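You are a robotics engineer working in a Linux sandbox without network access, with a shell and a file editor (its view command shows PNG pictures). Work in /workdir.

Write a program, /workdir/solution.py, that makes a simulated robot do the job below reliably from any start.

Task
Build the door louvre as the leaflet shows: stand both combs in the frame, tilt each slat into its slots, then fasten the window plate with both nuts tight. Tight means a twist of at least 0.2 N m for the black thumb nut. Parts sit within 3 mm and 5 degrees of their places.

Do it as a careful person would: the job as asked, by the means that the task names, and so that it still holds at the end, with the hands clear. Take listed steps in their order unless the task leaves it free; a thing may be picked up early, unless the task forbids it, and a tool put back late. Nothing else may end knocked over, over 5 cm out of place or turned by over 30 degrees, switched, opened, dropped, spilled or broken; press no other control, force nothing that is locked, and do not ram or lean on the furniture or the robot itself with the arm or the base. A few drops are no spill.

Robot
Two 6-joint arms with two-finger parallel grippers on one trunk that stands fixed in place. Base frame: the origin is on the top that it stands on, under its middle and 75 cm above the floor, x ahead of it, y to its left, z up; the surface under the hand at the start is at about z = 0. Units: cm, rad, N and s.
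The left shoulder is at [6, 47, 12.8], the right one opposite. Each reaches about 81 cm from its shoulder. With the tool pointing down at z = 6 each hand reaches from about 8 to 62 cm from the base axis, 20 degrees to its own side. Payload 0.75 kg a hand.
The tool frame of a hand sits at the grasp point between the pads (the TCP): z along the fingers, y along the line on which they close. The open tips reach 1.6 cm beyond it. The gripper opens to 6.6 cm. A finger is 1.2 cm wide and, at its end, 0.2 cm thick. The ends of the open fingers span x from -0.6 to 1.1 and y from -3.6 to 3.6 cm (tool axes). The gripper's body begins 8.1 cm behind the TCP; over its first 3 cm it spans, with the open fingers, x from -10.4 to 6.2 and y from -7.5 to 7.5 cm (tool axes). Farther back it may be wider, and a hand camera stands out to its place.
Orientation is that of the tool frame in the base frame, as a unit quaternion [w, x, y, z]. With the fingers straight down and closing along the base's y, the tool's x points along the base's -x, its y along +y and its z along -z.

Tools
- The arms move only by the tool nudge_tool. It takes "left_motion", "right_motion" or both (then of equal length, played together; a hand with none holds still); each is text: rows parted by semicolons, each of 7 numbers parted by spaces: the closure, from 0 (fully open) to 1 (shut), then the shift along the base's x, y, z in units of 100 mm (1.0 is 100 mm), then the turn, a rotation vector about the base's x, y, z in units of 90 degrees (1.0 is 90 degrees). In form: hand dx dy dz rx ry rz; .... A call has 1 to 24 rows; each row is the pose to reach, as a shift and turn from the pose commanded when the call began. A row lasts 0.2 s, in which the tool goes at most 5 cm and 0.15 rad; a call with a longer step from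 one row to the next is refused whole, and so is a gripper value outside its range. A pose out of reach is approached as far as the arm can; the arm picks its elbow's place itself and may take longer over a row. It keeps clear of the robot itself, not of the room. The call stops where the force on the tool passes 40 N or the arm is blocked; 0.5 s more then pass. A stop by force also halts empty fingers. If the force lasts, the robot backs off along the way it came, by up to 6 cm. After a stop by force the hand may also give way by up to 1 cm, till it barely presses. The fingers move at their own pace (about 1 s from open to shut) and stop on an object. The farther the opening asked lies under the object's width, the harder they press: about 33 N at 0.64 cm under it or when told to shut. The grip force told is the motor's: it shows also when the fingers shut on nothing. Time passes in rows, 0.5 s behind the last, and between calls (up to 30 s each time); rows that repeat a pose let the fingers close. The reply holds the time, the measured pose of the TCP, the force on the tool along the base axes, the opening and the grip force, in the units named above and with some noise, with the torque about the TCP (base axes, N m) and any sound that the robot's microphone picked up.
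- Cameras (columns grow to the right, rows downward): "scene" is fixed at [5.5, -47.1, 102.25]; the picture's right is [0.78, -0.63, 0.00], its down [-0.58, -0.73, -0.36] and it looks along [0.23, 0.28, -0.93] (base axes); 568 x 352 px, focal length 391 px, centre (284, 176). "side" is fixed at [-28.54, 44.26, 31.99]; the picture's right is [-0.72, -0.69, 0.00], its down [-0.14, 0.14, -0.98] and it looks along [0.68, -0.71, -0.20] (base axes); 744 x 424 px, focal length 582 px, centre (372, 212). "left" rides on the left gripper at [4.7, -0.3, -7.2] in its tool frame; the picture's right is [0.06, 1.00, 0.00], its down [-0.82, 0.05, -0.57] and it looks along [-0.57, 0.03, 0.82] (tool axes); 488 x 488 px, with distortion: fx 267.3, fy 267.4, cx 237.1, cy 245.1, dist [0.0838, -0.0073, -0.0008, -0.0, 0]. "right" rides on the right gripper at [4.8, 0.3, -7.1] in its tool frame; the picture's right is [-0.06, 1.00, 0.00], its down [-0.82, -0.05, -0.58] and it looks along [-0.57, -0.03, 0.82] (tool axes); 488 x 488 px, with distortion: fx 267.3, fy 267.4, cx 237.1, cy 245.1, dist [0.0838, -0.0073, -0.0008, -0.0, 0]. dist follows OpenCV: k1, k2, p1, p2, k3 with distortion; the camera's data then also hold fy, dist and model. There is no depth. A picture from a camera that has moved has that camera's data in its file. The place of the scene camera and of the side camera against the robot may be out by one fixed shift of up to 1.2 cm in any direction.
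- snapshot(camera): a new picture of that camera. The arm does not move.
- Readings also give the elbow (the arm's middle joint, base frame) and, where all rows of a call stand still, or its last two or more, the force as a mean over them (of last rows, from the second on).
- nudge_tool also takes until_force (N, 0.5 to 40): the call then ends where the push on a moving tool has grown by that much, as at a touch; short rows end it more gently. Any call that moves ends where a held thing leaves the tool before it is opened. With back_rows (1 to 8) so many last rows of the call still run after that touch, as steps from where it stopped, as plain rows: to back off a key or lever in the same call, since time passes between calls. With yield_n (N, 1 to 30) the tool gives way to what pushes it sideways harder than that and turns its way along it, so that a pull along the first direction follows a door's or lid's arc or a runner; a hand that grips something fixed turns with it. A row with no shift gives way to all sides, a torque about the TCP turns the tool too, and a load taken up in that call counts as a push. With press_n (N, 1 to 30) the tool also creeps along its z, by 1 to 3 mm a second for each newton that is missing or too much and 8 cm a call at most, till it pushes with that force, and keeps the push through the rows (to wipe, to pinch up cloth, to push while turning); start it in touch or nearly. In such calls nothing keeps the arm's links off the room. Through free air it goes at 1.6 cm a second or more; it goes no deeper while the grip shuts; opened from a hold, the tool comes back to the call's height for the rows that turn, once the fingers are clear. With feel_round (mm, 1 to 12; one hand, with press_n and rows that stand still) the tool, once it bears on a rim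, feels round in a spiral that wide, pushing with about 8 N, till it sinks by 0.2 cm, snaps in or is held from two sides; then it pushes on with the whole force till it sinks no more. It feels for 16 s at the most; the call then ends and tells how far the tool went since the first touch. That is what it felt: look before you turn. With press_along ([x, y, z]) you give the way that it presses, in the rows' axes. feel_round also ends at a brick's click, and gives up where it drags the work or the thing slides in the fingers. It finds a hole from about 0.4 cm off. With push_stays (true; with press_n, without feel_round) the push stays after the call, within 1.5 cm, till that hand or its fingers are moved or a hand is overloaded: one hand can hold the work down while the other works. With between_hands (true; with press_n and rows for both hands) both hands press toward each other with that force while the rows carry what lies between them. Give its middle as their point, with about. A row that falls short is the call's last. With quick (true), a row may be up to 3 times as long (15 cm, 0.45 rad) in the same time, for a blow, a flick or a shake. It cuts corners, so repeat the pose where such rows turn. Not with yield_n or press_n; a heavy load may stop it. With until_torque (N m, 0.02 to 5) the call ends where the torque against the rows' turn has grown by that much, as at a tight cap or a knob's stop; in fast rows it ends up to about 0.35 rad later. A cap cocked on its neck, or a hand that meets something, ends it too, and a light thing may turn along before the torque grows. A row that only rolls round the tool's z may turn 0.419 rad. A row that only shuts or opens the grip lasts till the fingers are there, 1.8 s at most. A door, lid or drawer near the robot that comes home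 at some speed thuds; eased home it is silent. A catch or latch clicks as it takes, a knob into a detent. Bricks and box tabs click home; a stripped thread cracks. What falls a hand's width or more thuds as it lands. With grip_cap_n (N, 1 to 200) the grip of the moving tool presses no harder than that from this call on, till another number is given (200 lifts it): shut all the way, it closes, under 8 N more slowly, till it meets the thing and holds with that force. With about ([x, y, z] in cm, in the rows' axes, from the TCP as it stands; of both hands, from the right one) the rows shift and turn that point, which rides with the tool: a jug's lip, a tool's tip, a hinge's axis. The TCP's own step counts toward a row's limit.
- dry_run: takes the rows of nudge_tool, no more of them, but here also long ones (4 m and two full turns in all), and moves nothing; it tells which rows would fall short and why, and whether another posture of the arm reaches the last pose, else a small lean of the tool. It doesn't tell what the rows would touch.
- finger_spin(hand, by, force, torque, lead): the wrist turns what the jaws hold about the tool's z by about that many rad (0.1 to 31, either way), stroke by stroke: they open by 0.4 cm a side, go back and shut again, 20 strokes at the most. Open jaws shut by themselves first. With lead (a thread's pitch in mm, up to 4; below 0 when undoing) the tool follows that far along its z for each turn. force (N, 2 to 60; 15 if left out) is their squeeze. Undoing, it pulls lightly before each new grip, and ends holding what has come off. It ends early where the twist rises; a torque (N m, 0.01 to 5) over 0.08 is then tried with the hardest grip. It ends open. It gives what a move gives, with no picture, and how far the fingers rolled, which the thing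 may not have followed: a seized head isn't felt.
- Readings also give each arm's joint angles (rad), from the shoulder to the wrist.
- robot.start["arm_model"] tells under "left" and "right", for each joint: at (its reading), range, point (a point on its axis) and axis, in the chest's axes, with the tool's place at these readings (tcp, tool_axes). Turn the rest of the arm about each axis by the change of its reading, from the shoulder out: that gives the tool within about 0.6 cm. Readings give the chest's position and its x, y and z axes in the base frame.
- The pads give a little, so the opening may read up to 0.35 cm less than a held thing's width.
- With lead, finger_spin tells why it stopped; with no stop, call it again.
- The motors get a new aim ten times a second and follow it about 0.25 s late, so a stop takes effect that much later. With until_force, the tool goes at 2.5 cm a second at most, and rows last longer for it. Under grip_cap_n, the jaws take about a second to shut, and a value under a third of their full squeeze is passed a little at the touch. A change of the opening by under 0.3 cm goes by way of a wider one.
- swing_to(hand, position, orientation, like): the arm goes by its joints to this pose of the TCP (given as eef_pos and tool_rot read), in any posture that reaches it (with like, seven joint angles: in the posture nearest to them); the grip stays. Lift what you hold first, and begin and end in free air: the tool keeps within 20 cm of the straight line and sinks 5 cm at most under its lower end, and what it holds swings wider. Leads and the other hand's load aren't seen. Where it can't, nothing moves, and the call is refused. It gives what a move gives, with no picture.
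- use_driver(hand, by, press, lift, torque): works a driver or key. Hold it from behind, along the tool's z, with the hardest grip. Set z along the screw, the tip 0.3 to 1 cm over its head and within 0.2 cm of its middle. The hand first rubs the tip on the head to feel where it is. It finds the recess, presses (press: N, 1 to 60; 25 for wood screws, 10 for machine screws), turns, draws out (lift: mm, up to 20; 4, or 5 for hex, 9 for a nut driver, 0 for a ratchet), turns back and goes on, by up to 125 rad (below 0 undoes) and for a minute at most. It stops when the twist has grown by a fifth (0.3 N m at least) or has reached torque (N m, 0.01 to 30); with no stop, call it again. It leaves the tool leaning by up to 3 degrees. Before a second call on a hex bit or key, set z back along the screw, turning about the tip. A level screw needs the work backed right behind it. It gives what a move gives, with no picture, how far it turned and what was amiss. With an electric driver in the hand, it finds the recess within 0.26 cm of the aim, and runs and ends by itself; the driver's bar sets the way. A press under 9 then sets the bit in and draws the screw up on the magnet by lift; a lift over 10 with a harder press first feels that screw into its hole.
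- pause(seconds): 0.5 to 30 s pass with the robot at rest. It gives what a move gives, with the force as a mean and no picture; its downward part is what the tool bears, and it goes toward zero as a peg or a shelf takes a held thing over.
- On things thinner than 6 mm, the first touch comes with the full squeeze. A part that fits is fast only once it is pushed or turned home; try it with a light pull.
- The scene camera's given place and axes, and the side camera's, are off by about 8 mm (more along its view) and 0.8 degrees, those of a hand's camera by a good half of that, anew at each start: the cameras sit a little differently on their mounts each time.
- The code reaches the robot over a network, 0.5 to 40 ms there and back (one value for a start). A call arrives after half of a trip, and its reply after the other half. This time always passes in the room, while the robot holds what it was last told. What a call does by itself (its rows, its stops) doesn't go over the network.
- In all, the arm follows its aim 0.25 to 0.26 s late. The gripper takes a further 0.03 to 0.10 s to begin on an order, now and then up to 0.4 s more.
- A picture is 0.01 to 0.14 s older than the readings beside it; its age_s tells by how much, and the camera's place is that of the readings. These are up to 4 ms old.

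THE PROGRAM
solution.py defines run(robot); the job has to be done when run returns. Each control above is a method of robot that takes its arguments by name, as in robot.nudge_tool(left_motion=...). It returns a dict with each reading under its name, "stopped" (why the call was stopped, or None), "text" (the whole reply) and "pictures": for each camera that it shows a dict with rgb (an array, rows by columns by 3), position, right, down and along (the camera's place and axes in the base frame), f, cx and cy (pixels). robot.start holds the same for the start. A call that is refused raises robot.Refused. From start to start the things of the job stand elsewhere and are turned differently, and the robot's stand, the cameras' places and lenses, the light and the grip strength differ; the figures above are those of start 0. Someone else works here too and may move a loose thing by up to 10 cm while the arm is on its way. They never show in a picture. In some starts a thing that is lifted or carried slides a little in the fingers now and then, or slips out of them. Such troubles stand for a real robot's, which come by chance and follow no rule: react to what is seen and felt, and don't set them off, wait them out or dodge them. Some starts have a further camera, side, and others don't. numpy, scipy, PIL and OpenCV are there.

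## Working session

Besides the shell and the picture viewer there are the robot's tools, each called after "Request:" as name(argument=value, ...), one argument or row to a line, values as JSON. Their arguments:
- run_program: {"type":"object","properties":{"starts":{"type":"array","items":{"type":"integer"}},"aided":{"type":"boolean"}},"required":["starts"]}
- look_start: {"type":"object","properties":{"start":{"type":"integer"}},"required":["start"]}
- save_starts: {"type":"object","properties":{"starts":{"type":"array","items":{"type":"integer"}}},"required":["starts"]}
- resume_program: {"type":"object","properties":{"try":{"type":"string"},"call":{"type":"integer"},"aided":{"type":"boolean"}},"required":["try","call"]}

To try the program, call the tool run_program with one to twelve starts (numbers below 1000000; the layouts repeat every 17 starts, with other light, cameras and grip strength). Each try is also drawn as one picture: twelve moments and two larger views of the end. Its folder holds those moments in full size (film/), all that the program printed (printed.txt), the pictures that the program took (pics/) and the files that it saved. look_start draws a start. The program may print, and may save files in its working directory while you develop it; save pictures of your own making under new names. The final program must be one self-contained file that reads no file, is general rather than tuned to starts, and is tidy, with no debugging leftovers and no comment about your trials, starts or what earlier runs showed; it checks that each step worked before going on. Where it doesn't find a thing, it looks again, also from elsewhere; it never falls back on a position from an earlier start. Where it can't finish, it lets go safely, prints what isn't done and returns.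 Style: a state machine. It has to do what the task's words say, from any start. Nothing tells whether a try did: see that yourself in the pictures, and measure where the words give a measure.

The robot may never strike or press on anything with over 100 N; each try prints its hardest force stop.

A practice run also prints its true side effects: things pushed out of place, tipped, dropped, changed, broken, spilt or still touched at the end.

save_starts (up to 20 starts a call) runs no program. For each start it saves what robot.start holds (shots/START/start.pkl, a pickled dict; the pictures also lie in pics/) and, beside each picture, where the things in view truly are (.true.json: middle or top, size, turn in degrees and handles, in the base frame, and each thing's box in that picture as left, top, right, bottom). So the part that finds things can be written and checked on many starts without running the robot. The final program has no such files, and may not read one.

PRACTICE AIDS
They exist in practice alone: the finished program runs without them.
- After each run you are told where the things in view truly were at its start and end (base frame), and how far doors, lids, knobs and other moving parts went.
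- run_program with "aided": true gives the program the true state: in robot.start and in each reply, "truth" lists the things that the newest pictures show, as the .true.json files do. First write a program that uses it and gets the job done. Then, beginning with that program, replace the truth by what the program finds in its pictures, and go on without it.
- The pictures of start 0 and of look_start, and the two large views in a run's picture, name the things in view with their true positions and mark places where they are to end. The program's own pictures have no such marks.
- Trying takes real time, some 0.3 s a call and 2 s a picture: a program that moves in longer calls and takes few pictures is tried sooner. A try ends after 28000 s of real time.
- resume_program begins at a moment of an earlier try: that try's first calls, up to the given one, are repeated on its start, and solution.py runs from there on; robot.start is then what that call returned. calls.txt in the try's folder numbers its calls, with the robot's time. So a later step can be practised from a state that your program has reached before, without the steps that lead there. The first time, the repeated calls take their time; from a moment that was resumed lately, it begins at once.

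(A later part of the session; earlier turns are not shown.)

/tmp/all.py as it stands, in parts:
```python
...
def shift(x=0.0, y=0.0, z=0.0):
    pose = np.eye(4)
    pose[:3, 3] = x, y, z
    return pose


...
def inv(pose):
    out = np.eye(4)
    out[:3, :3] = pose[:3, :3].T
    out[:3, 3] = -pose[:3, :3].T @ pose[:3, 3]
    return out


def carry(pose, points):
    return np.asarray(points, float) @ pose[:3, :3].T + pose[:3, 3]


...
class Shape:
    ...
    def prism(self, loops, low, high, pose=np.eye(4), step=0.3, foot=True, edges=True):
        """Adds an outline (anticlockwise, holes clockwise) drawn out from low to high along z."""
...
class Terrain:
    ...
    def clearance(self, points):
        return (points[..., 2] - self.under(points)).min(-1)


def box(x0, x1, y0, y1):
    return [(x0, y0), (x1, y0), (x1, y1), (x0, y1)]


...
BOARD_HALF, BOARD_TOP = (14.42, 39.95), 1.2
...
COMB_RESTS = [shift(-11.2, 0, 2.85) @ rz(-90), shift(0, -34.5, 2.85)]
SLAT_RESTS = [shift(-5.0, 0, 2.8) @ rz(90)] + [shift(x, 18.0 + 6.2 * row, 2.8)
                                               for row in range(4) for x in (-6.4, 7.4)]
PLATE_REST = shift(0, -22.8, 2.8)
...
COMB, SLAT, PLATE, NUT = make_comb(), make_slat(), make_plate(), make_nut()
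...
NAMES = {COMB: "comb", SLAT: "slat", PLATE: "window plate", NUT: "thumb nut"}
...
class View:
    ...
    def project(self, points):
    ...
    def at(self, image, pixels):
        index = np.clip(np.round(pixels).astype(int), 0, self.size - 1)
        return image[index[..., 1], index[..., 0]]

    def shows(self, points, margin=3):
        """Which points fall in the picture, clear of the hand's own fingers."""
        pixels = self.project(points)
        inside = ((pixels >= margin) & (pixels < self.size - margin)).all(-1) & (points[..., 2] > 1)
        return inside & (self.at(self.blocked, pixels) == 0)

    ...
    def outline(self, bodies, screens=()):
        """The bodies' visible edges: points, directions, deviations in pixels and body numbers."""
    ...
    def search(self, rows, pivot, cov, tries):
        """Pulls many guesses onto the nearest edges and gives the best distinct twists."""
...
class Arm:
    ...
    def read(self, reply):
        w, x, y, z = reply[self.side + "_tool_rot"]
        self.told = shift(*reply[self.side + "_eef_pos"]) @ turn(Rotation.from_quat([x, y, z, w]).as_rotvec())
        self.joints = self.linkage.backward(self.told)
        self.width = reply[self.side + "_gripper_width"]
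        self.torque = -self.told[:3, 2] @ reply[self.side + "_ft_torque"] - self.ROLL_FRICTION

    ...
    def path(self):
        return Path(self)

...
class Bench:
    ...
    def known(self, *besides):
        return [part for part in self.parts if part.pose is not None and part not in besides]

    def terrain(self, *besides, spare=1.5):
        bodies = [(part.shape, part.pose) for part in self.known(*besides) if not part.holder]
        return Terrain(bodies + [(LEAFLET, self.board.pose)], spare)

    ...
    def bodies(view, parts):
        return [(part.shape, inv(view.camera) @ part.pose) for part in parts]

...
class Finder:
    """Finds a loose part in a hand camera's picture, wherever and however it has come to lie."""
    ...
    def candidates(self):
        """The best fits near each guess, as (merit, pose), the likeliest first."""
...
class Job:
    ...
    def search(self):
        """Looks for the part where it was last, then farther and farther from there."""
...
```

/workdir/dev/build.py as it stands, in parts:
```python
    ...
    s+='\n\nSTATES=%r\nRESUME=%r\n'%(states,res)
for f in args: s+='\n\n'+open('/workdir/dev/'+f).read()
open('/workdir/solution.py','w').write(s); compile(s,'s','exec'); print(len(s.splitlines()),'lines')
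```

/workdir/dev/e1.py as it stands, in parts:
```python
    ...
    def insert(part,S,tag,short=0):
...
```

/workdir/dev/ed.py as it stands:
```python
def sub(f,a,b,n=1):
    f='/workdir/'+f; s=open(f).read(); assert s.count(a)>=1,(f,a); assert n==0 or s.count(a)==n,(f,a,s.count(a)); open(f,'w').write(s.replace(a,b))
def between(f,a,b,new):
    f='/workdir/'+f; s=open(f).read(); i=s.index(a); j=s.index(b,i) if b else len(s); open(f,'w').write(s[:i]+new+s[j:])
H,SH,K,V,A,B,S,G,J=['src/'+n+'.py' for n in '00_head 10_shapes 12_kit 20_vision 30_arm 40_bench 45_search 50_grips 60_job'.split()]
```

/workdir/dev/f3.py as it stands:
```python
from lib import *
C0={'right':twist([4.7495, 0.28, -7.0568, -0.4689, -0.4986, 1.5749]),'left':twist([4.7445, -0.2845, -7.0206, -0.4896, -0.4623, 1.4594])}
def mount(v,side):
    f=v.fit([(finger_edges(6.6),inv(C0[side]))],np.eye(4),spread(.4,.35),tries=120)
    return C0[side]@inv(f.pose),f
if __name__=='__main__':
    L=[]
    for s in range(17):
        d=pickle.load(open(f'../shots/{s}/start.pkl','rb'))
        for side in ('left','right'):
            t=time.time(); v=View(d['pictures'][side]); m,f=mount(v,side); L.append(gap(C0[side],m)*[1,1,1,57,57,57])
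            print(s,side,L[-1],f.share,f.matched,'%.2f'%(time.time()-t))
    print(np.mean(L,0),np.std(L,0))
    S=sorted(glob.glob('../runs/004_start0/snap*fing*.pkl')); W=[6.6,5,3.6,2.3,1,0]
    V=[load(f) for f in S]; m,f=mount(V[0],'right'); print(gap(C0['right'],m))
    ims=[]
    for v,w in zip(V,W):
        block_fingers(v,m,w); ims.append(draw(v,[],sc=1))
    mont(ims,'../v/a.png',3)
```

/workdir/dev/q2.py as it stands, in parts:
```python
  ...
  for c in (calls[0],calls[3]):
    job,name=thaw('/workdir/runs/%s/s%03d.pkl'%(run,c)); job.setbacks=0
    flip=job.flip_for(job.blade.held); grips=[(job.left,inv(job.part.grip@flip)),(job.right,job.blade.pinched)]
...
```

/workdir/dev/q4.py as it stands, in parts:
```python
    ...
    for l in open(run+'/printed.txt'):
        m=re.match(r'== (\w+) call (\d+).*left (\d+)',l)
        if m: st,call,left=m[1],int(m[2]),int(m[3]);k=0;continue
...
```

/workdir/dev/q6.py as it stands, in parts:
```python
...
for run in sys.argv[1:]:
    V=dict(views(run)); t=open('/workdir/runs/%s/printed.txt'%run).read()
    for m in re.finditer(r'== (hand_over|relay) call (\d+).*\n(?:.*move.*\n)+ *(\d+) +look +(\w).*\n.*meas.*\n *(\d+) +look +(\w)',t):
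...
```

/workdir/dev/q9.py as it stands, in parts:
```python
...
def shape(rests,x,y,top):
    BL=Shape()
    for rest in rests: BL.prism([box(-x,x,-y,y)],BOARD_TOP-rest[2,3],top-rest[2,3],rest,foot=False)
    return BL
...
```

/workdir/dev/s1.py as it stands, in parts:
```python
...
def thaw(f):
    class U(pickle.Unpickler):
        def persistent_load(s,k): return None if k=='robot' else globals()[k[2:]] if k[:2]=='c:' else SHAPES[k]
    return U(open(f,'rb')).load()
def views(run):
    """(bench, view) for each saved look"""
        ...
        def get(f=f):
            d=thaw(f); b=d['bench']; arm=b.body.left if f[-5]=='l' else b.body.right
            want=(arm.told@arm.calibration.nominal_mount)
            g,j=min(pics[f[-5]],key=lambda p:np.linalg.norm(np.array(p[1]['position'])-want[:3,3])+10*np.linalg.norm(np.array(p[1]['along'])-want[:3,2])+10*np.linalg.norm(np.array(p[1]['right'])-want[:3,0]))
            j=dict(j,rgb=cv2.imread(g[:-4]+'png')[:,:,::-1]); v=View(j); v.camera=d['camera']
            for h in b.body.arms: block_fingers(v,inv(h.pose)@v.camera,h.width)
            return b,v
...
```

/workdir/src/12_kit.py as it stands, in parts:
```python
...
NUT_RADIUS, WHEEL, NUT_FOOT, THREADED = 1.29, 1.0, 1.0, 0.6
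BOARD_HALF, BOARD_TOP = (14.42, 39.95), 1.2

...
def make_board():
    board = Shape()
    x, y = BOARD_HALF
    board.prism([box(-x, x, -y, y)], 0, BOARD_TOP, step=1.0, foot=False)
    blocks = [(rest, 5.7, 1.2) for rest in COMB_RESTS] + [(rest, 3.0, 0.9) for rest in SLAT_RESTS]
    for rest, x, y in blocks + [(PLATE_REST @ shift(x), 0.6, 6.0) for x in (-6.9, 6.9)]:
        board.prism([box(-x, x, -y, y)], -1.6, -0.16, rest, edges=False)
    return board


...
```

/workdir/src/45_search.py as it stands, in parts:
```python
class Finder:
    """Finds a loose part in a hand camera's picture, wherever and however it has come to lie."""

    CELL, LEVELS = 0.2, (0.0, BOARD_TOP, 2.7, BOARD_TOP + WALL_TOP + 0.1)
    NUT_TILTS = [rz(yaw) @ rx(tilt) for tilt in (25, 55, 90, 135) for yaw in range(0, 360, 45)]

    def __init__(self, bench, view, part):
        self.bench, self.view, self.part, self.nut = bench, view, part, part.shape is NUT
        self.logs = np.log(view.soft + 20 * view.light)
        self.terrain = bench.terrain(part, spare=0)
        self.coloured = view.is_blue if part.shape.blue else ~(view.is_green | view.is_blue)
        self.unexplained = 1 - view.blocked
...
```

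```bash
cd /workdir; grep -n "Setback\|SAYS\|find \|^== search\|^== pick" runs/021_start57/printed.txt | cut -c1-220 | head -80; cat dev/q9.py | head -40; cat dev/q7.py dev/q8.py; cat dev/mont.py
```

```text
18:== pick call 13 t 14 real 36 steps left 14
28:  SAYS 19 nudge_tool stopped in row 2 (right hand): the held thing left the tool; the commanded pose is now the measured one | stopped= stopped in row 2 (right hand): the held thing left the tool; the commanded pose 
31:Setback in relay: a move was stopped
35:== search call 21 t 25 real 54 steps left 14
39:           find    ['1.00 [ 25.  -24.4   2.8] 0', '0.19 [ 27.2 -24.5   2.7] 2', '0.18 [ 27.2 -24.5   2.7] 1', '0.18 [ 27.1 -24.6   2.9] 0']
40:== pick call 25 t 30 real 71 steps left 14
44:           find    ['0.98 [ 25.  -24.4   2.8] 0', '0.68 [ 25.  -28.7   2.9] 0', '0.64 [ 25.  -28.7   2.8] 0', '0.21 [ 27.1 -24.6   2.9] 0']
104:== pick call 59 t 101 real 223 steps left 13
168:== pick call 92 t 151 real 326 steps left 12
226:== pick call 121 t 194 real 402 steps left 11
285:== pick call 152 t 242 real 491 steps left 10
333:== pick call 176 t 280 real 558 steps left 9
343:  SAYS 182 nudge_tool stopped in row 24 (left hand): the held thing left the tool; the commanded pose is now the measured one | stopped= stopped in row 24 (left hand): the held thing left the tool; the commanded pose
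346:Setback in hand_over: a move was stopped
352:== search call 186 t 301 real 586 steps left 9
356:           find    ['0.27 [ 24.5 -24.    2.4] 3', '0.25 [ 24.4 -24.2   2.9] 0', '0.14 [ 28.  -23.6   2.9] 0', '0.13 [ 27.9 -23.5   4.1] 20']
360:           find    ['0.48 [ 40.6 -16.6   7. ] 13', '0.47 [ 40.2 -15.3   6.3] 0', '0.25 [45.6 -7.4  2.9] 0', '0.21 [45.4 -7.4  2.8] 6']
364:           find    ['0.71 [ 17.5 -11.7   0.7] 7', '0.65 [ 17.5 -11.8   0.2] 0', '0.34 [23.5 -5.8  0.2] 0', '0.26 [23.4 -6.   0.4] 2']
368:           find    ['0.85 [ 24.4 -23.9   1.3] 4', '0.79 [ 24.5 -24.4   2.9] 0', '0.75 [ 24.5 -24.4   2.9] 1', '0.50 [ 48.9 -22.5   4.6] 44']
369:== pick call 196 t 322 real 628 steps left 9
370:Setback in pick: no hand can take the part as it lies
372:== search call 196 t 322 real 628 steps left 9
376:           find    ['0.75 [ 51.4 -24.1   7.7] 6', '0.75 [ 24.7 -24.4   3.1] 25', '0.60 [ 25.2 -25.2   1.4] 3', '0.56 [ 50.6 -22.6   6.4] 6']
377:== pick call 198 t 329 real 640 steps left 9
381:           find    ['0.61 [ 49.  -15.5   1.2] 1', '0.54 [44.5 -4.7  3. ] 2', '0.52 [ 48.9 -15.6   1.4] 0', '0.51 [ 44.8 -22.6   7.1] 7']
383:Setback in pick: the part is not where it was
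385:== search call 200 t 336 real 653 steps left 9
389:           find    ['0.36 [ 50.9 -21.5   6. ] 1', '0.34 [ 50.7 -21.5   6.3] 0', '0.32 [ 46.9 -27.2   6.2] 17', '0.31 [ 47.3 -29.3   7.2] 17']
393:           find    ['0.46 [ 47.  -27.3   5.8] 37', '0.44 [ 45.3 -10.6   1.4] 0', '0.43 [ 48.  -30.    6.1] 41', '0.42 [ 47.3 -25.5   5.4] 43']
397:           find    ['0.72 [ 24.4 -25.1   1.4] 1', '0.46 [ 50.  -21.4   5.7] 11', '0.29 [ 50.  -21.6   6.3] 0', '0.26 [ 24.4 -25.1   1.4] 0']
401:           find    []
405:           find    ['0.63 [ 48.9 -33.    1.3] 5', '0.53 [ 47.3 -34.6   5.7] 1', '0.49 [ 44.4 -46.4   2.7] 1', '0.49 [ 48.8 -33.1   1.4] 0']
409:           find    ['0.07 [46.3 -6.   1. ] 7', '0.04 [46.2 -6.   0.7] 4']
413:           find    ['0.94 [ 36.  -58.6   2.8] 14', '0.94 [ 36.  -58.6   2.8] 14', '0.86 [ 35.6 -59.4   1.2] 9', '0.84 [ 35.6 -59.4   1.3] 9']
414:== pick call 214 t 387 real 748 steps left 9
418:           find    ['0.69 [ 36.1 -59.2   2.4] 26', '0.23 [ 34.3 -56.4   4.2] 14', '0.20 [ 36.  -58.9   2.9] 0', '0.18 [ 36.2 -58.8   2.4] 4']
420:Setback in pick: the part is not where it was
422:== search call 216 t 394 real 761 steps left 9
426:           find    ['0.21 [ 34.9 -62.    4.5] 4', '0.20 [ 36.  -58.8   3.1] 13', '0.15 [ 35.2 -62.3   2.9] 0', '0.15 [ 35.2 -62.3   2.9] 0']
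430:           find    ['0.73 [ 36.2 -59.3   2.3] 8', '0.72 [ 36.1 -59.4   2.5] 8', '0.68 [ 50.6 -76.3   0.2] 0', '0.68 [ 50.4 -76.3   0.2] 0']
434:           find    ['0.96 [ 36.3 -59.2   1.6] 14', '0.94 [ 36.  -59.3   1.3] 13', '0.87 [ 36.  -58.6   2.9] 17', '0.83 [ 35.9 -58.5   3.1] 18']
435:== pick call 222 t 413 real 797 steps left 9
436:Setback in pick: no hand can take the part as it lies
438:== search call 222 t 413 real 797 steps left 9
442:           find    ['0.43 [ 44.2 -48.7   2.9] 0', '0.43 [ 44.  -48.8   3.3] 2', '0.16 [ 36.  -59.6   3. ] 4', '0.14 [ 35.7 -61.9   3.7] 6']
446:           find    ['0.86 [ 36.  -59.6   3. ] 16', '0.65 [ 35.9 -59.3   2.9] 4', '0.64 [ 36.2 -59.    1.5] 11', '0.45 [ 35.7 -59.    1.4] 0']
450:           find    ['0.81 [ 36.  -58.5   2.9] 12', '0.80 [ 36.  -58.4   3. ] 12', '0.73 [ 35.7 -59.4   1.3] 7', '0.55 [ 28.  -46.4   2.5] 1']
451:== pick call 228 t 432 real 833 steps left 9
455:           find    ['0.20 [ 36.  -58.8   2.9] 0', '0.20 [ 36.  -58.8   2.9] 0', '0.18 [ 36.3 -58.8   2.2] 4', '0.17 [ 36.3 -58.8   2.2] 4']
457:Setback in pick: the part is not where it was
459:== search call 230 t 439 real 844 steps left 9
463:           find    ['0.14 [ 34.9 -61.9   4.1] 8', '0.13 [ 36.  -59.6   3. ] 5', '0.13 [ 36.1 -58.4   3.2] 4', '0.10 [ 36.1 -59.6   2.9] 0']
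467:           find    ['0.80 [ 36.  -59.5   2.8] 11', '0.78 [ 36.  -59.4   2.6] 11', '0.73 [ 29.  -71.8   0.2] 0', '0.71 [ 28.9 -71.7   0.7] 1']
468:== pick call 234 t 451 real 867 steps left 9
472:           find    ['0.12 [ 31.6 -76.5   0.2] 0']
474:Setback in pick: the part is not where it was
476:== search call 236 t 458 real 880 steps left 9
480:           find    ['0.74 [ 35.9 -59.    3. ] 13', '0.62 [ 35.9 -58.8   2.9] 0', '0.54 [ 26.9 -62.7   0.2] 0', '0.39 [ 26.9 -62.8   0.3] 0']
484:           find    ['0.71 [ 36.2 -59.3   2.1] 11', '0.67 [ 36.1 -59.5   2.6] 9', '0.67 [ 50.6 -76.3   0.2] 0', '0.67 [ 50.6 -76.4   0.2] 0']
488:           find    ['0.85 [ 35.9 -58.9   1.4] 0', '0.83 [ 35.9 -59.1   2.8] 27', '0.82 [ 36.8 -58.9   1.4] 0', '0.82 [ 36.8 -58.9   1.4] 0']
492:           find    ['0.15 [ 45.5 -76.4   0.2] 0', '0.12 [ 45.5 -76.4   0.2] 2', '0.03 [ 44.1 -63.7   4.8] 2', '-0.04 [ 44.7 -63.    2.9] 0']
496:           find    ['0.96 [ 36.1 -59.2   1.5] 13', '0.95 [ 36.2 -59.3   1.4] 13', '0.85 [ 36.1 -58.6   2.8] 17', '0.82 [ 36.  -58.4   3.2] 18']
500:           find    ['0.28 [ 23.5 -59.6   0.2] 0', '0.24 [ 23.5 -59.6   0.1] 0', '0.15 [ 14.4 -46.9   0.2] 0', '0.02 [ 23.3 -58.5   1.3] 7']
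504:           find    ['0.46 [ 44.4 -46.4   2.8] 1', '0.41 [ 47.7 -45.2   4.8] 2', '0.38 [ 44.4 -48.2   2.9] 0', '0.35 [ 44.4 -48.1   3.1] 5']
508:           find    ['0.80 [ 24.5 -24.4   2.9] 0', '0.76 [ 24.5 -24.4   2.8] 0', '0.26 [ 24.4 -23.9   1.4] 0', '0.22 [ 24.4 -23.9   1.4] 0']
509:== pick call 252 t 514 real 991 steps left 9
513:           find    ['0.76 [28.8 -3.2  4.2] 1', '0.19 [28.6 -4.2  2.9] 0', '0.15 [ 25.6 -24.6   2.9] 0', '0.14 [ 23.7 -23.3   1.7] 2']
518:           find    ['0.90 [ 17.4 -11.9   0.6] 5', '0.56 [ 17.2 -12.2   0.2] 0', '0.02 [27.2 -3.9  1.4] 0', '0.02 [27.2 -3.9  1.4] 0']
523:           find    ['0.85 [ 17.5 -11.7   0.7] 7', '0.85 [ 17.5 -11.7   0.7] 7', '0.49 [ 17.5 -11.8   0.2] 0', '0.34 [19.6 -5.4  1.4] 0']
577:== pick call 289 t 593 real 1119 steps left 8
624:== pick call 311 t 624 real 1166 steps left 7
672:== pick call 335 t 663 real 1216 steps left 6
719:== pick call 357 t 694 real 1265 steps left 5
766:== pick call 380 t 732 real 1319 steps left 4
813:== pick call 402 t 764 real 1368 steps left 3
851:== search call 419 t 790 real 1415 steps left 2
855:           find    ['0.95 [ 14.9 -24.3   1. ] 0', '0.90 [ 14.9 -24.3   0.8] 0', '0.45 [ 47.4 -11.3   7.5] 33', '0.45 [ 35.9 -25.8   7.1] 134']
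856:== pick call 421 t 792 real 1424 steps left 2
860:           find    ['0.91 [ 14.9 -24.3   1. ] 0', '0.86 [ 15.  -24.3   0.9] 1', '0.77 [ 17.2 -34.9   1. ] 0', '0.72 [ 17.2 -34.8   1.1] 3']
954:== pick call 490 t 912 real 1656 steps left 1
from s1 import *
np.set_printoptions(precision=3,suppress=True,linewidth=160)
VS=[]
for run in ('021_start57','021_start54','021_start63'):
    V=list(views(run))
    for k,get in V[len(V)//3::3]:
        b,v=get()
        f=v.fit(b.bodies(v,[p for p in b.parts if p.on_rest or p.seat is not None]),np.eye(4),spread(.1,.2),b.bodies(v,[p for p in b.known() if not(p.on_rest or p.seat is not None)]),0)
        if f.good(.8,300): VS.append((b,v,f.pose))
print(len(VS))
def shape(rests,x,y,top):
    BL=Shape()
    for rest in rests: BL.prism([box(-x,x,-y,y)],BOARD_TOP-rest[2,3],top-rest[2,3],rest,foot=False)
    return BL
def score(rests,x,y,top):
    BL=shape(rests,x,y,top); s=n=0
    for b,v,C in VS:
        rows=v.outline([(BL,C@inv(v.camera)@b.board.pose)],[(sh,C@P) for sh,P in b.bodies(v,b.known()[1:])])
        if len(rows)<3: continue
        px,nn,_=v.linearise(rows,np.eye(4)); o=np.nan_to_num(v.edge_offsets(px,nn,2),nan=9); s+=np.exp(-o**2/1.0).sum(); n+=len(o)
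    return s/max(n,1),n
for name,rests,p in []:
    p=np.array(p)
    for step in (.1,.04):
        for i in range(3):
            c=[p+np.eye(3)[i]*step*k for k in (-2,-1,0,1,2)]; S=[score(rests,*q) for q in c]; p=c[int(np.argmax([s[0] for s in S]))]
            print(name,i,p,np.array([s[0] for s in S]),S[2][1])
for side in (-1,1):
  for hx in (.45,.5,.55,.6):
    print(side,hx,np.array([score([PLATE_REST@shift(side*x)],hx,5.4,2.7)[0] for x in (6.7,6.8,6.85,6.9,6.95,7.0,7.1)]))
print(np.array([score([PLATE_REST@shift(s*6.9) for s in (-1,1)],.5,y,2.7)[0] for y in (4.6,4.8,5,5.2,5.4,5.6,5.8,6)]))
from s1 import *
np.set_printoptions(precision=2,suppress=True,linewidth=160)
D=np.array([1,1,1,57.3,57.3,57.3]); ims=[]
for run,n,a,c in (('021_start57',319,'l','r'),('021_start57',129,'r','l'),('021_start67',165,'l','r'),('021_start67',83,'r','l')):
    V=dict(views(run))
    b,own=V['v%03d%s'%(n,a)](); giver=b.body.left if a=='l' else b.body.right; g0=giver.load.grip.copy()
    b,oth=V['v%03d%s'%(n+1,c)](); giver=b.body.left if a=='l' else b.body.right; p=giver.load
    job=Job.__new__(Job); job.part=p; job.bench=b; p.grip=g0.copy(); p.grip[1,3]=0; P0=p.pose
    old=Bench.measure
    def meas(s,v,*k,**o):
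        f=old(s,v,*k,**o); print(run,n,'own' if v is own else 'oth','%.2f %d'%(f.share,f.matched.sum()),untwist(inv(P0)@f.pose)*D); return f
    Bench.measure=meas; job.sight_twice(own,oth); Bench.measure=old
    for v in (own,oth): ims.append(draw(v,[(p.shape,inv(v.camera)@p.pose)],sc=.8,text=str(n)) if 0 else cv2.resize(draw(v,[(p.shape,inv(v.camera)@p.pose)],sc=2,text=str(n)),(400,400),interpolation=cv2.INTER_AREA))
mont(ims,'/workdir/v/a.png',4)
from s1 import *
ims=[]
BL=Shape()
blocks = [(rest, 5.7, 1.2) for rest in COMB_RESTS] + [(rest, 3.0, 0.9) for rest in SLAT_RESTS]
for rest, x, y in blocks + [(PLATE_REST @ shift(x), 0.6, 6.0) for x in (-6.9, 6.9)]:
    BL.prism([box(-x, x, -y, y)], BOARD_TOP-rest[2,3], 2.7-rest[2,3], rest)
V=dict(views('021_start57'))
for k in ('v190r','v198r','v214r','v230r'):
    b,v=V[k](); P=inv(v.camera)@b.board.pose
    ims.append(cv2.resize(draw(v,[(BL,P)],b.bodies(v,b.parts[1:2]+b.known()[2:]),sc=2,text=k),(700,700),interpolation=cv2.INTER_AREA))
mont(ims,'/workdir/v/a.png',2)
import sys,pickle,glob,cv2,numpy as np
def mont(ims,out,cols=3):
    h=max(i.shape[0] for i in ims); w=max(i.shape[1] for i in ims)
    ims=[cv2.copyMakeBorder(i,0,h-i.shape[0],0,w-i.shape[1],0) for i in ims]
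    while len(ims)%cols: ims.append(ims[0]*0)
    cv2.imwrite(out,np.vstack([np.hstack(ims[i:i+cols]) for i in range(0,len(ims),cols)]))
if __name__=='__main__':
    out=sys.argv[1]; sc=float(sys.argv[2]); cols=int(sys.argv[3]); ims=[]
    for f in sys.argv[4:]:
        if f.endswith('pkl'):
            d=pickle.load(open(f,'rb')); c=d['cam']; im=d['pictures'][c]['rgb'][:,:,::-1]
        else: im=cv2.imread(f); c='right' if ('right' in f or 'left' in f) else ''
        if c in('left','right'): im=im[::-1,::-1]
        im=cv2.resize(np.ascontiguousarray(im),None,fx=sc,fy=sc,interpolation=cv2.INTER_CUBIC)
        cv2.putText(im,f.split('/')[-1][:-4],(5,18),0,.55,(0,0,255),1)
        ims.append(im)
    mont(ims,out,cols)
```

```bash
cd /workdir; for r in runs/02[01]*/ runs/016*; do echo $r $(grep -c "Setback" $r/printed.txt); grep "Setback" $r/printed.txt | cut -c1-100 | head -5; done; cat dev/f5.py dev/f4.py | head -60
```

```text
runs/020_start22/ 1
Setback in stand: the comb caught on the frame
runs/020_start24/ 1
Setback in stand: the comb caught on the frame
runs/020_start25/ 4
Setback in gauge: the part sits askew in the pinch
Setback in gauge: the part sits askew in the pinch
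Setback in gauge: the part sits askew in the pinch
Setback in hand_over: a move was stopped
runs/020_start30/ 0
runs/021_start51/ 1
Setback in stand: the comb caught on the frame
runs/021_start52/ 1
Setback in hand_over: a move was stopped
runs/021_start54/ 6
Setback in pick: a move was stopped
Setback in hand_over: the part does not show in the fingers
Setback in hand_over: the part does not show in the fingers
Setback in hand_over: the part does not show in the fingers
Setback in hand_over: the part does not show in the fingers
runs/021_start55/ 1
Setback in check: the part is short of its seat
runs/021_start57/ 8
Setback in relay: a move was stopped
Setback in hand_over: a move was stopped
Setback in pick: no hand can take the part as it lies
Setback in pick: the part is not where it was
Setback in pick: the part is not where it was
runs/021_start60/ 0
runs/021_start61/ 1
Setback in stand: the comb caught on the frame
runs/021_start62/ 0
runs/021_start63/ 0
runs/021_start65/ 0
runs/021_start66/ 0
runs/021_start67/ 0
runs/016_start19 6
Setback in pick: no hand can take the part as it lies
Setback in pick: no hand can take the part as it lies
Setback in pick: the part is not where it was
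Setback in thread: the part does not show in the fingers
Setback in tighten: the nut does not come tight
runs/016_start29 4
Setback in check: the part is short of its seat
Setback in slide_home: the part did not slide home
Setback in hand_over: the part does not show in the fingers
Setback in hand_over: the part does not show in the fingers
from fake import *
for nuts in ([shift(20.2,-42.9,1),shift(17,-34.8,1)],[shift(20.2,3.4,1.3)@ry(-90),shift(53.1,9.1,1)],[shift(20.5,-4.4,1.3)@ry(-50),shift(14.9,-24.3,1)@rx(180)]):
    if 'keep' not in globals(): keep=dict(Job.__dict__)
    for k in ('put_down','squeeze'): setattr(Job,k,keep[k])
    r,job=make(nuts=list(nuts)); r.log=False; st=job.locate(); st=st()
    for p,(sh,seat) in zip(job.bench.parts[3:14]+[job.bench.parts[2]],job.steps[:12]): p.on_rest=False; p.seat=seat; p.pose=job.bench.frame.pose@seat
    job.steps=job.steps[12:]; r.log=True
    while st:
        if st.__name__ in ('thread','set_down'): print('grip lean %.0f'%np.degrees(np.arccos(min(1,-job.part.grip[2,2]))))
        print(st.__name__,end=' '); r.log=st.__name__ in ('pick','thread','set_down'); st=st()
from lib import *
from f3 import mount,C0
from scipy.spatial import cKDTree
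def kit(shapes):
    c,s,p,f,b=shapes
    return [(f,FRAME_REST),(b,np.eye(4)),(p,PLATE_REST)]+[(c,r) for r in COMB_RESTS]+[(s,r) for r in SLAT_RESTS]
data=[]; ims=[]
def add(v,m,K,name):
    block_fingers(v,m,6.6); t=time.time()
    cam=v.told
    B=[(s,inv(cam)@K@r) for s,r in kit((COMB,SLAT,PLATE,FRAME,BOARD))]
    f=v.fit(B,np.eye(4),spread(.6,2.),tries=100)
    cam=cam@inv(f.pose)
    print(name,gap(v.told,cam)*[1,1,1,57,57,57],'%.2f'%f.share,f.matched.sum(),'%.2fs'%(time.time()-t))
    ims.append(draw(v,[(s,f.pose@p) for s,p in B],sc=1.3,text=name))
    if f.good(): data.append((v,inv(K)@cam))
K=shift(36.2,-24.5,0)
d=pickle.load(open(f'../shots/0/start.pkl','rb')); m,_=mount(View(d['pictures']['right']),'right')
for f in sorted(glob.glob('../runs/003_start0/snap*.pkl'))[6:18]+sorted(glob.glob('../runs/004_start0/snap*.pkl'))[:2]: add(load(f),m,K,f[-20:])
m,_=mount(View(d['pictures']['left']),'left'); add(load('../runs/004_start0/snap_008_grip.pkl'),m,K,'grip')
mont(ims[:9],'../v/a.png',3); mont(ims[9:],'../v/b.png',3); ims=[]
for s in range(17):
    d=pickle.load(open(f'../shots/{s}/start.pkl','rb'))
    for side in ('left','right'):
        v=View(d['pictures'][side]); m,f=mount(v,side)
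        if f.share<.85: print('mount',f.share)
        if s not in(2,9) or side=='right': add(v,m,shift(36.2,-24.5-5*(s==12),0),f'{s}{side}')
for v,_ in data: v.nearest={}
pickle.dump([(v.__dict__,c) for v,c in data],open('/tmp/ba.pkl','wb'))
```

```bash
cd /workdir; cat > /tmp/e.py <<'EOF'
import sys; sys.path.insert(0,'/workdir/dev')
from ed import *
between(K,'    blocks = [(rest, 5.7','    return board\n','''    blocks = [(rest, 5.5, 1.2) for rest in COMB_RESTS] + [(rest, 2.5, 0.9) for rest in SLAT_RESTS]
    for rest, x, y in blocks + [(PLATE_REST @ shift(x), 0.6, 5.4) for x in (-7.0, 7.0)]:
        board.prism([box(-x, x, -y, y)], BOARD_TOP - rest[2, 3], BLOCK_TOP - rest[2, 3], rest, step=0.4, foot=False)
''')
sub(K,'BOARD_HALF, BOARD_TOP = (14.42, 39.95), 1.2','BOARD_HALF, BOARD_TOP, BLOCK_TOP = (14.42, 39.95), 1.2, 2.7')
sub(S,'(0.0, BOARD_TOP, 2.7, BOARD_TOP','(0.0, BOARD_TOP, BLOCK_TOP, BOARD_TOP')
EOF
cp -r src /tmp/src_021b; python3 /tmp/e.py; cat dev/f1.py dev/f2.py | head -60; ls shots/0 shots/0/pics
```

```text
from lib import *
from scipy.optimize import least_squares
S=sorted(glob.glob('../runs/004_start0/snap*fing*.pkl')); W=[6.6,5,3.6,2.3,1,0]
C=axes([-.06,1,0],[-.82,-.05,-.58],[-.57,-.03,.82],[4.8,.3,-7.1])
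REC,start=pickle.load(open('../runs/004_start0/rec.pkl','rb'))
# exact nominal mount from the start readings
from scipy.spatial.transform import Rotation as Rot
for side in ('left','right'):
    L=[]
    for s in range(17):
        d=pickle.load(open(f'../shots/{s}/start.pkl','rb')); q=d[side+'_tool_rot']
        T=shift(*d[side+'_eef_pos']); T[:3,:3]=Rot.from_quat([*q[1:],q[0]]).as_matrix()
        L.append(untwist(inv(T)@View(d['pictures'][side]).told))
    L=np.array(L); print(side,np.round(L.mean(0),4).tolist(),L.std(0)*[10,10,10,57,57,57])
C=twist(L.mean(0))
# silhouettes: three straight edges a finger
V=[load(f) for f in S]
def P(t,x,y): return np.array([487-(x-488*t[0]),487-(y-488*t[1])],float)
tiles=[(2,0),(3,0),(0,1),(1,1),(2,1)]
pts=[[(1124,308),(1128,282),(1314,295),(1307,271)],[(1636,306),(1638,281),(1779,297),(1773,272)],[(192,793),(194,767),(295,786),(291,762)],[(699,792),(700,766),(765,787),(762,762)],[(1205,790),(1205,764),(1234,788),(1233,763)]]
def f(x):
    r=[]
    Cc=C@twist(np.r_[0,0,0,x[6:9]])
    for t,p,w,v in zip(tiles,pts,W,V):
        X=np.array([(x[0],x[4]+w/2+x[5],x[1]),(x[2],x[4]+w/2+x[5],x[3]),(x[0],x[4]-w/2-x[5],x[1]),(x[2],x[4]-w/2-x[5],x[3])])
        r.append((v.project(carry(inv(Cc),X))-[P(t,*q) for q in p]).ravel())
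    return np.r_[np.concatenate(r),x[6:9]/.01]
r=least_squares(f,[.6,1.6,-.6,1.6,0,0,0,0,0]); print(r.x,np.abs(r.fun).mean())
from lib import *
from scipy.optimize import least_squares
S=sorted(glob.glob('../runs/004_start0/snap*fing*.pkl')); W=[6.6,5,3.6,2.3,1,0]
C0=twist([4.7495, 0.28, -7.0568, -0.4689, -0.4986, 1.5749])
V=[load(f) for f in S]
def P(t,x,y): return np.array([487-(x-488*t[0]),487-(y-488*t[1])],float)
tiles=[(2,0),(3,0),(0,1),(1,1),(2,1),(3,1)]
# dark contour points
CT=[]
for v in V:
    m=(v.soft.mean(2)<100).astype(np.uint8)
    cs,_=cv2.findContours(m,cv2.RETR_LIST,cv2.CHAIN_APPROX_NONE); CT.append(np.vstack(cs)[:,0].astype(float))
def segs(x,w):
    out=[]
    for s in (1,-1):
        a=np.array([-x[6],s*w/2,1.6]); b=np.array([x[6],s*(w/2+x[7]),1.6])
        out+=[(a,np.array([x[8],s*(w/2+x[9]),-2.4])),(b,np.array([x[10],s*(w/2+x[11]),-.9])),(a,np.array([x[6],s*w/2,1.6]))]
    return out
x=np.r_[-.52,-.27,-.27,0,0,.01,.49,0.03,-1.6,.35,1.1,.8]
def cam(x): return moved(C0,x[:6])
for reach in (12,8,4,2,2):
    obs=[]
    for v,w in zip(V[:5],W):
        for k,(a,b) in enumerate(segs(x,w)):
            X=a+np.linspace(.1,.9,12 if k%3<2 else 5)[:,None]*(b-a); Y=carry(inv(cam(x)),X); ok=v.shows(Y,reach+3)
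            u=v.project(Y); t=unit(u[-1]-u[0]); n=np.tile([-t[1],t[0]],(len(u),1))
            st=np.arange(-reach,reach+.01,.25); g=(u[:,None]+st[:,None]*n[:,None]).astype(np.float32)
            pr=cv2.remap(v.soft.mean(2),g[...,0],g[...,1],cv2.INTER_LINEAR); d=np.abs(pr[:,4:]-pr[:,:-4]); o=st[2:-2][d.argmax(1)]
            ok&=d.max(1)>15
            obs.append((v,w,k,(u+o[:,None]*n)[ok]))
    def f(x):
        r=[x[3:6]/.003]
shots/0:
pics
start.pkl

shots/0/pics:
000_left.json
000_left.png
000_left.true.json
000_right.json
000_right.png
000_right.true.json
000_scene.json
000_scene.png
000_scene.true.json
000_side.json
000_side.png
000_side.true.json
```

```bash
cd /workdir/dev; cat > q10.py <<'EOF'
from s1 import *
import re
def episodes(run):
    """(view name, part index, final pose seen) for every find"""
    L=open('/workdir/runs/%s/printed.txt'%run).read().split('\n'); out=[]; cur=[]; look=state=None
    for l in L:
        m=re.match(r'== (\w+) call (\d+)',l)
        if m:
            if m[1] in('hand_over','relay','lay','thread','set_down','show') and cur:
                out+=[(a,b,cur[-1][2]) for a,b,_ in cur]; cur=[]
            if m[1] in('pick','search'): state=int(m[2])
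        m=re.match(r'\s*(\d+)\s+look\s+(\w)',l)
        if m: look='v%03d%s'%(int(m[1]),m[2])
        m=re.search(r"find    \[(?:'[-\d.]+ \[([^\]]*)\])?",l)
        if m: cur.append((look,state,np.array(m[1].split(),float) if m[1] else None))
    return out
def cases(runs):
    for run in runs:
        V=dict(views(run))
        for name,state,true in episodes(run):
            job,_=thaw('/workdir/runs/%s/s%03d.pkl'%(run,state)); i=job.bench.parts.index(job.part)
            b,v=V[name](); yield run,name,b,v,b.parts[i],true
if __name__=='__main__':
    for run,name,b,v,p,true in cases(sys.argv[1:]):
        if p.shape is NUT and not os.environ.get('NUT'): continue
        K=shift(36.2,-24.5)@inv(b.board.pose); t=time.time(); F=Finder(b,v,p); r=F.candidates()
        inview=v.shows(carry(inv(K@v.camera),true)[None],20)[0]
        s=[]
        for m,P in r[:4]:
            x=carry(K,P[:3,3]); pts=carry(P,p.shape.table[:,:3])
            rows=v.outline([(p.shape,inv(v.camera)@P)],b.bodies(v,b.known(p)))
            s.append('%s%.2f %s t%d c%.1f u%.2f'%('*' if np.linalg.norm(x-true)<1 else ' ',m,np.round(x,1),np.degrees(np.arccos(min(1,abs(P[2,2])))),F.terrain.clearance(pts),v.at(F.unexplained,v.project(rows[:,:3])).mean()))
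        print(run[-2:],name,NAMES[p.shape][:4],'IN' if inview else '--','%.0fs'%(time.time()-t),' |'.join(s),flush=True)
EOF
python3 q10.py 021_start57 021_start52 021_start54 020_start25 021_start55
```

```text
57 v025r comb IN 6s *1.00 [ 25.  -24.4   2.8] t0 c-0.0 u0.94 | 0.19 [ 27.2 -24.5   2.7] t3 c-0.5 u0.85 | 0.18 [ 27.2 -24.5   2.7] t1 c-0.4 u0.86 | 0.18 [ 27.1 -24.6   2.9] t0 c0.1 u0.85
57 v027r comb IN 6s *0.98 [ 25.  -24.4   2.8] t0 c-0.1 u0.96 | 0.68 [ 25.  -28.7   2.9] t0 c0.0 u0.96 | 0.64 [ 25.  -28.7   2.8] t0 c-0.1 u0.97 | 0.21 [ 27.1 -24.6   2.9] t0 c0.1 u0.86
57 v190r slat -- 4s *0.81 [ 17.5 -11.7   0.8] t4 c-0.1 u0.98 |*0.42 [ 17.6 -11.7   0.2] t0 c-1.1 u1.00 | 0.35 [ 25.2 -24.2   1.4] t0 c-1.4 u0.95 | 0.32 [28.3 -1.3  4.3] t15 c1.3 u0.77
57 v192r slat -- 4s  0.87 [ 36.1 -16.4   2.9] t37 c-4.9 u0.10 | 0.48 [ 40.6 -16.6   7. ] t13 c0.3 u0.07 | 0.47 [ 40.7 -16.4   7.3] t12 c0.6 u0.07 | 0.47 [ 40.2 -15.3   6.3] t0 c0.1 u0.23
57 v194r slat IN 4s *0.71 [ 17.5 -11.7   0.7] t7 c-0.2 u1.00 | 0.68 [28.2  5.4  4.1] t7 c0.6 u0.24 |*0.65 [ 17.5 -11.8   0.2] t0 c-1.1 u1.00 | 0.51 [27.7  5.9  2.9] t0 c-0.1 u0.43
57 v196r slat -- 4s  0.92 [ 49.6 -21.8   3.8] t39 c1.5 u0.75 | 0.58 [ 48.9 -21.7   6.3] t0 c0.1 u0.79 | 0.56 [ 49.2 -21.4   6.1] t2 c-0.1 u0.81 | 0.50 [ 48.9 -22.5   4.6] t44 c-0.5 u0.97
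57 v198r slat -- 4s  0.75 [ 51.4 -24.1   7.7] t6 c2.4 u1.00 | 0.75 [ 24.7 -24.5   3.1] t25 c-0.5 u0.43 | 0.64 [ 25.2 -25.    1.4] t0 c-1.4 u0.89 | 0.58 [ 25.2 -24.2   1.4] t0 c-1.4 u0.90
57 v200r slat -- 4s  0.61 [ 49.  -15.5   1.2] t1 c-5.0 u0.48 | 0.52 [ 48.9 -15.6   1.4] t0 c-4.8 u0.45 | 0.51 [ 44.8 -22.6   7.1] t7 c0.6 u0.27 | 0.51 [ 48.7 -25.2   5.5] t25 c-0.2 u0.48
57 v202r slat -- 4s  0.36 [ 50.9 -21.5   6. ] t1 c2.4 u0.97 | 0.34 [ 50.7 -21.5   6.3] t0 c2.8 u0.98 | 0.32 [ 46.9 -27.2   6.2] t17 c-0.1 u0.40 | 0.31 [ 47.3 -29.3   7.2] t17 c0.9 u0.56
57 v204r slat -- 4s  0.46 [ 47.  -27.3   5.8] t37 c-0.7 u0.14 | 0.44 [ 45.3 -10.6   1.4] t0 c-6.0 u0.21 | 0.43 [ 48.  -30.    6.1] t41 c-0.6 u0.32 | 0.42 [ 47.3 -25.5   5.4] t43 c-1.1 u0.19
57 v206r slat -- 3s  0.56 [ 48.9 -21.5   6.3] t0 c0.1 u0.79 | 0.53 [ 49.1 -21.4   6.2] t0 c-0.0 u0.79 | 0.47 [ 48.8 -23.9   6.6] t7 c0.0 u0.96 | 0.46 [ 50.  -21.4   5.7] t11 c3.5 u0.96
57 v208r slat -- 3s  0.80 [48.3 -4.6  3.5] t45 c0.9 u0.53 | 0.28 [49.9 -5.7  0.2] t0 c-1.1 u0.52 | 0.24 [50.1 -5.6  0. ] t2 c-1.4 u0.52 | -0.04 [46.5 -6.   1.4] t0 c-1.4 u0.76
57 v210r slat -- 4s  0.63 [ 48.9 -33.    1.3] t5 c-5.0 u0.46 | 0.54 [ 44.4 -46.4   2.7] t1 c-0.3 u0.29 | 0.53 [ 47.3 -34.6   5.7] t1 c-0.4 u0.74 | 0.49 [ 48.8 -33.1   1.4] t0 c-4.8 u0.55
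57 v212r slat -- 3s  0.46 [31.6 11.8  3.6] t4 c0.5 u0.54 | 0.35 [31.8 12.1  2.9] t0 c-0.1 u0.47 | 0.30 [49.8 -5.5  0.2] t0 c-1.1 u0.33 | 0.26 [50.1 -5.5  0. ] t2 c-1.5 u0.31
57 v214r slat -- 3s  0.97 [ 35.9 -59.4   1.2] t10 c-1.9 u0.72 | 0.95 [ 36.  -58.7   2.5] t13 c-0.6 u0.42 | 0.95 [ 36.  -58.6   2.7] t14 c-0.6 u0.42 | 0.71 [ 42.9 -48.3   2.1] t19 c-1.7 u0.47
57 v216r slat -- 4s  0.82 [ 36.1 -59.1   2.1] t24 c-1.4 u0.60 | 0.23 [ 34.3 -56.4   4.2] t14 c0.9 u0.46 | 0.23 [ 34.3 -56.4   4.2] t10 c1.1 u0.38 | 0.16 [ 34.3 -62.2   4.1] t0 c2.8 u0.63
57 v218r slat -- 3s  0.15 [ 35.2 -62.3   2.9] t0 c1.6 u0.86 | 0.14 [ 35.7 -62.    4.6] t3 c1.6 u0.53 | 0.13 [ 35.4 -62.3   2.9] t0 c1.6 u0.86 | 0.11 [ 35.4 -62.4   2.6] t6 c0.9 u0.87
57 v220r slat -- 3s  0.68 [ 50.6 -76.3   0.2] t0 c0.1 u1.00 | 0.68 [ 50.4 -76.3   0.2] t0 c0.1 u1.00 | 0.65 [ 50.5 -76.3   0. ] t5 c-0.5 u1.00 | 0.63 [ 50.3 -76.4  -0.1] t1 c-0.4 u1.00
57 v222r slat -- 3s  0.91 [ 36.  -59.2   1.5] t13 c-1.7 u0.56 | 0.90 [ 36.  -59.3   1.3] t13 c-1.9 u0.76 | 0.83 [ 35.8 -58.5   3. ] t18 c-0.5 u0.46 | 0.81 [ 35.7 -58.3   3.5] t19 c-0.0 u0.48
57 v224r slat -- 3s  0.43 [ 44.2 -48.7   2.9] t0 c-0.1 u0.37 | 0.43 [ 44.  -48.8   3.3] t2 c0.0 u0.37 | 0.16 [ 33.3 -61.9   3.9] t3 c1.0 u0.60 | 0.10 [ 35.9 -59.6   1.6] t4 c-1.6 u0.57
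57 v226r slat -- 4s  0.80 [ 35.6 -59.5   2.8] t16 c-0.7 u0.74 | 0.69 [ 35.7 -59.    1.4] t10 c-1.9 u0.98 | 0.68 [ 35.7 -59.    1.4] t11 c-2.0 u1.00 | 0.47 [ 35.7 -59.    1.4] t0 c-1.4 u0.65
57 v228r slat -- 3s  0.77 [ 42.9 -48.4   2. ] t20 c-1.8 u0.46 | 0.73 [ 42.9 -46.3   2.1] t20 c-1.7 u0.47 | 0.47 [ 28.  -48.6   2.2] t6 c-1.3 u0.14 | 0.44 [ 42.9 -46.5   2.9] t0 c-0.1 u0.80
57 v230r slat -- 4s  0.22 [ 36.  -58.8   2.4] t6 c-0.9 u0.82 | 0.20 [ 36.  -58.8   2.9] t0 c0.1 u0.83 | 0.09 [ 34.5 -62.1   3.9] t2 c1.0 u0.65 | 0.09 [ 34.5 -62.1   3.7] t4 c1.0 u0.67
57 v232r slat -- 3s  0.61 [ 37.5 -42.6   2.5] t3 c-0.6 u0.65 | 0.52 [ 37.6 -42.9   2.9] t0 c-0.1 u0.68 | 0.14 [ 34.9 -61.9   3.9] t10 c0.8 u0.56 | 0.10 [ 34.5 -62.4   2. ] t4 c0.6 u0.87
57 v234r slat -- 3s  0.80 [ 35.5 -59.4   2.6] t10 c-0.6 u0.63 | 0.73 [ 35.7 -58.9   1.4] t6 c-1.7 u0.66 | 0.73 [ 29.  -71.8   0.2] t0 c0.1 u1.00 | 0.71 [ 28.9 -71.7   0.7] t1 c0.5 u1.00
57 v236r slat -- 3s  0.12 [ 31.6 -76.5   0.2] t0 c0.1 u1.00
57 v238r slat -- 3s  0.54 [ 26.9 -62.7   0.2] t0 c-1.1 u0.91 | 0.47 [ 23.4 -59.2   0.2] t0 c-1.1 u0.76 | 0.39 [ 26.9 -62.8   0.3] t0 c-1.0 u0.91 | 0.39 [ 50.6 -73.9   0.2] t0 c0.1 u1.00
57 v240r slat -- 3s  0.67 [ 50.6 -76.3   0.2] t0 c0.1 u1.00 | 0.67 [ 50.6 -76.4   0.2] t0 c0.1 u1.00 | 0.65 [ 50.5 -76.4   0. ] t0 c-0.1 u1.00 | 0.65 [ 50.6 -76.4   0.2] t2 c-0.2 u1.00
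57 v242r slat -- 3s  0.64 [ 36.7 -76.3   0.2] t0 c0.1 u1.00 | 0.64 [ 36.6 -76.4  -0.4] t5 c-0.9 u1.00 | 0.60 [ 37.9 -76.3   0.2] t0 c0.1 u1.00 | 0.57 [ 37.9 -76.3  -0. ] t3 c-0.4 u1.00
57 v244r slat -- 3s  0.15 [ 45.5 -76.4   0.2] t0 c0.1 u1.00 | 0.12 [ 45.5 -76.4   0.2] t2 c-0.2 u1.00 | 0.03 [ 44.1 -63.7   4.8] t2 c3.3 u0.95 | -0.04 [ 44.7 -63.    2.9] t0 c1.6 u0.85
57 v246r slat -- 3s  0.96 [ 36.1 -59.3   1.4] t13 c-1.8 u0.58 | 0.93 [ 36.  -59.4   1.2] t12 c-1.8 u0.98 | 0.86 [ 36.1 -58.6   3. ] t17 c-0.4 u0.43 | 0.82 [ 36.1 -58.5   3. ] t17 c-0.5 u0.43
57 v248r slat -- 3s  0.42 [ 27.  -63.3   0.2] t0 c-1.1 u0.51 | 0.28 [ 23.5 -59.6   0.2] t0 c-1.1 u0.81 | 0.24 [ 23.5 -59.6   0.1] t0 c-1.3 u0.81 | 0.24 [ 27.  -63.2   0.1] t8 c-1.4 u0.51
57 v250r slat -- 3s  0.48 [ 44.5 -46.    2.3] t9 c-1.5 u0.21 | 0.41 [ 47.7 -45.2   4.8] t2 c1.6 u0.50 | 0.38 [ 44.4 -48.2   2.9] t0 c-0.1 u0.33 | 0.36 [ 44.4 -48.1   3.1] t5 c-0.1 u0.32
57 v252r slat -- 3s  0.58 [ 48.8 -21.7   6.3] t0 c0.1 u0.79 | 0.55 [ 49.1 -21.4   6.1] t1 c-0.1 u0.79 | 0.50 [ 48.9 -22.7   4.7] t44 c-0.4 u0.90 | 0.48 [ 48.9 -24.1   6.9] t17 c0.0 u0.98
57 v254r slat IN 4s  0.76 [28.8 -3.3  4.2] t1 c1.2 u0.19 | 0.76 [28.8 -3.3  4.3] t0 c1.2 u0.19 |*0.26 [ 17.1 -11.2   0.2] t7 c-0.9 u0.96 |*0.21 [ 17.  -11.3   0.2] t0 c-1.1 u1.00
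57 v257l slat -- 3s *0.90 [ 17.4 -11.9   0.6] t5 c-0.2 u1.00 |*0.56 [ 17.2 -12.2   0.2] t0 c-1.1 u1.00 | 0.01 [27.2 -3.9  1.4] t0 c-1.6 u0.56 | -0.03 [27.3 -3.9  1.5] t0 c-1.5 u0.58
57 v260r slat IN 4s *0.85 [ 17.5 -11.7   0.7] t7 c-0.1 u1.00 |*0.85 [ 17.5 -11.7   0.7] t7 c-0.1 u1.00 |*0.49 [ 17.5 -11.8   0.2] t0 c-1.1 u1.00 | 0.34 [19.6 -5.4  1.4] t0 c1.3 u1.00
52 v148r slat IN 4s *1.02 [28.5 -7.2  2.9] t0 c0.1 u0.88 |*1.02 [28.5 -7.2  2.9] t0 c0.1 u0.88 |*0.98 [28.6 -7.2  2.9] t0 c0.1 u0.88 |*0.98 [28.6 -7.2  2.9] t0 c0.1 u0.88
52 v151l slat IN 4s *1.04 [28.5 -7.2  2.9] t0 c0.1 u0.97 |*1.00 [28.5 -7.2  2.8] t0 c0.0 u0.98 |*1.00 [28.5 -7.2  2.8] t0 c-0.0 u0.98 |*1.00 [28.5 -7.2  2.8] t1 c0.1 u0.97
54 v057r comb IN 7s *1.04 [ 36.  -59.    2.9] t0 c0.0 u0.92 |*0.99 [ 36.  -59.    2.8] t0 c-0.1 u0.92 |*0.99 [ 36.  -59.    2.8] t0 c-0.1 u0.92 | 0.95 [ 33.9 -59.    2.9] t0 c0.0 u0.91
54 v059r comb IN 8s *1.04 [ 36.  -59.    2.9] t0 c0.0 u0.96 |*1.00 [ 36.  -59.    2.8] t0 c-0.0 u0.96 | 0.95 [ 33.9 -58.9   2.9] t0 c0.0 u0.95 | 0.91 [ 33.9 -58.9   2.8] t0 c-0.0 u0.95
54 v318r slat IN 4s *0.99 [20.4 -7.7  1. ] t11 c-0.2 u0.98 |*0.99 [20.4 -7.7  1. ] t11 c-0.2 u0.98 |*0.99 [20.4 -7.7  1. ] t12 c-0.2 u0.98 |*0.99 [20.4 -7.7  1. ] t11 c-0.2 u0.98
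54 v320l slat IN 4s *1.00 [20.3 -7.7  1. ] t11 c-0.2 u1.00 |*1.00 [20.3 -7.7  1. ] t11 c-0.2 u1.00 |*1.00 [20.3 -7.7  1. ] t11 c-0.2 u1.00 |*1.00 [20.3 -7.7  1. ] t11 c-0.2 u1.00
25 v306r slat IN 3s *1.00 [22.7 -5.6  1.4] t0 c0.1 u0.98 |*0.98 [22.8 -5.6  1.3] t0 c-0.0 u0.99 |*0.98 [22.8 -5.6  1.3] t0 c-0.0 u0.99 | 0.94 [22.8 -5.7  0.2] t0 c-1.1 u1.00
25 v308l slat IN 3s *1.04 [22.7 -5.7  1.4] t0 c0.1 u0.99 |*1.00 [22.7 -5.7  1.3] t1 c-0.1 u0.99 | 0.78 [22.5 -5.2  0.2] t0 c-1.1 u1.00 | 0.74 [22.5 -5.2  0.2] t0 c-1.1 u0.98
55 v312r wind IN 3s *0.91 [ 42.4 -24.5   7.4] t0 c-0.1 u0.69 | 0.39 [ 42.5 -23.    6.3] t0 c-1.1 u0.75
```

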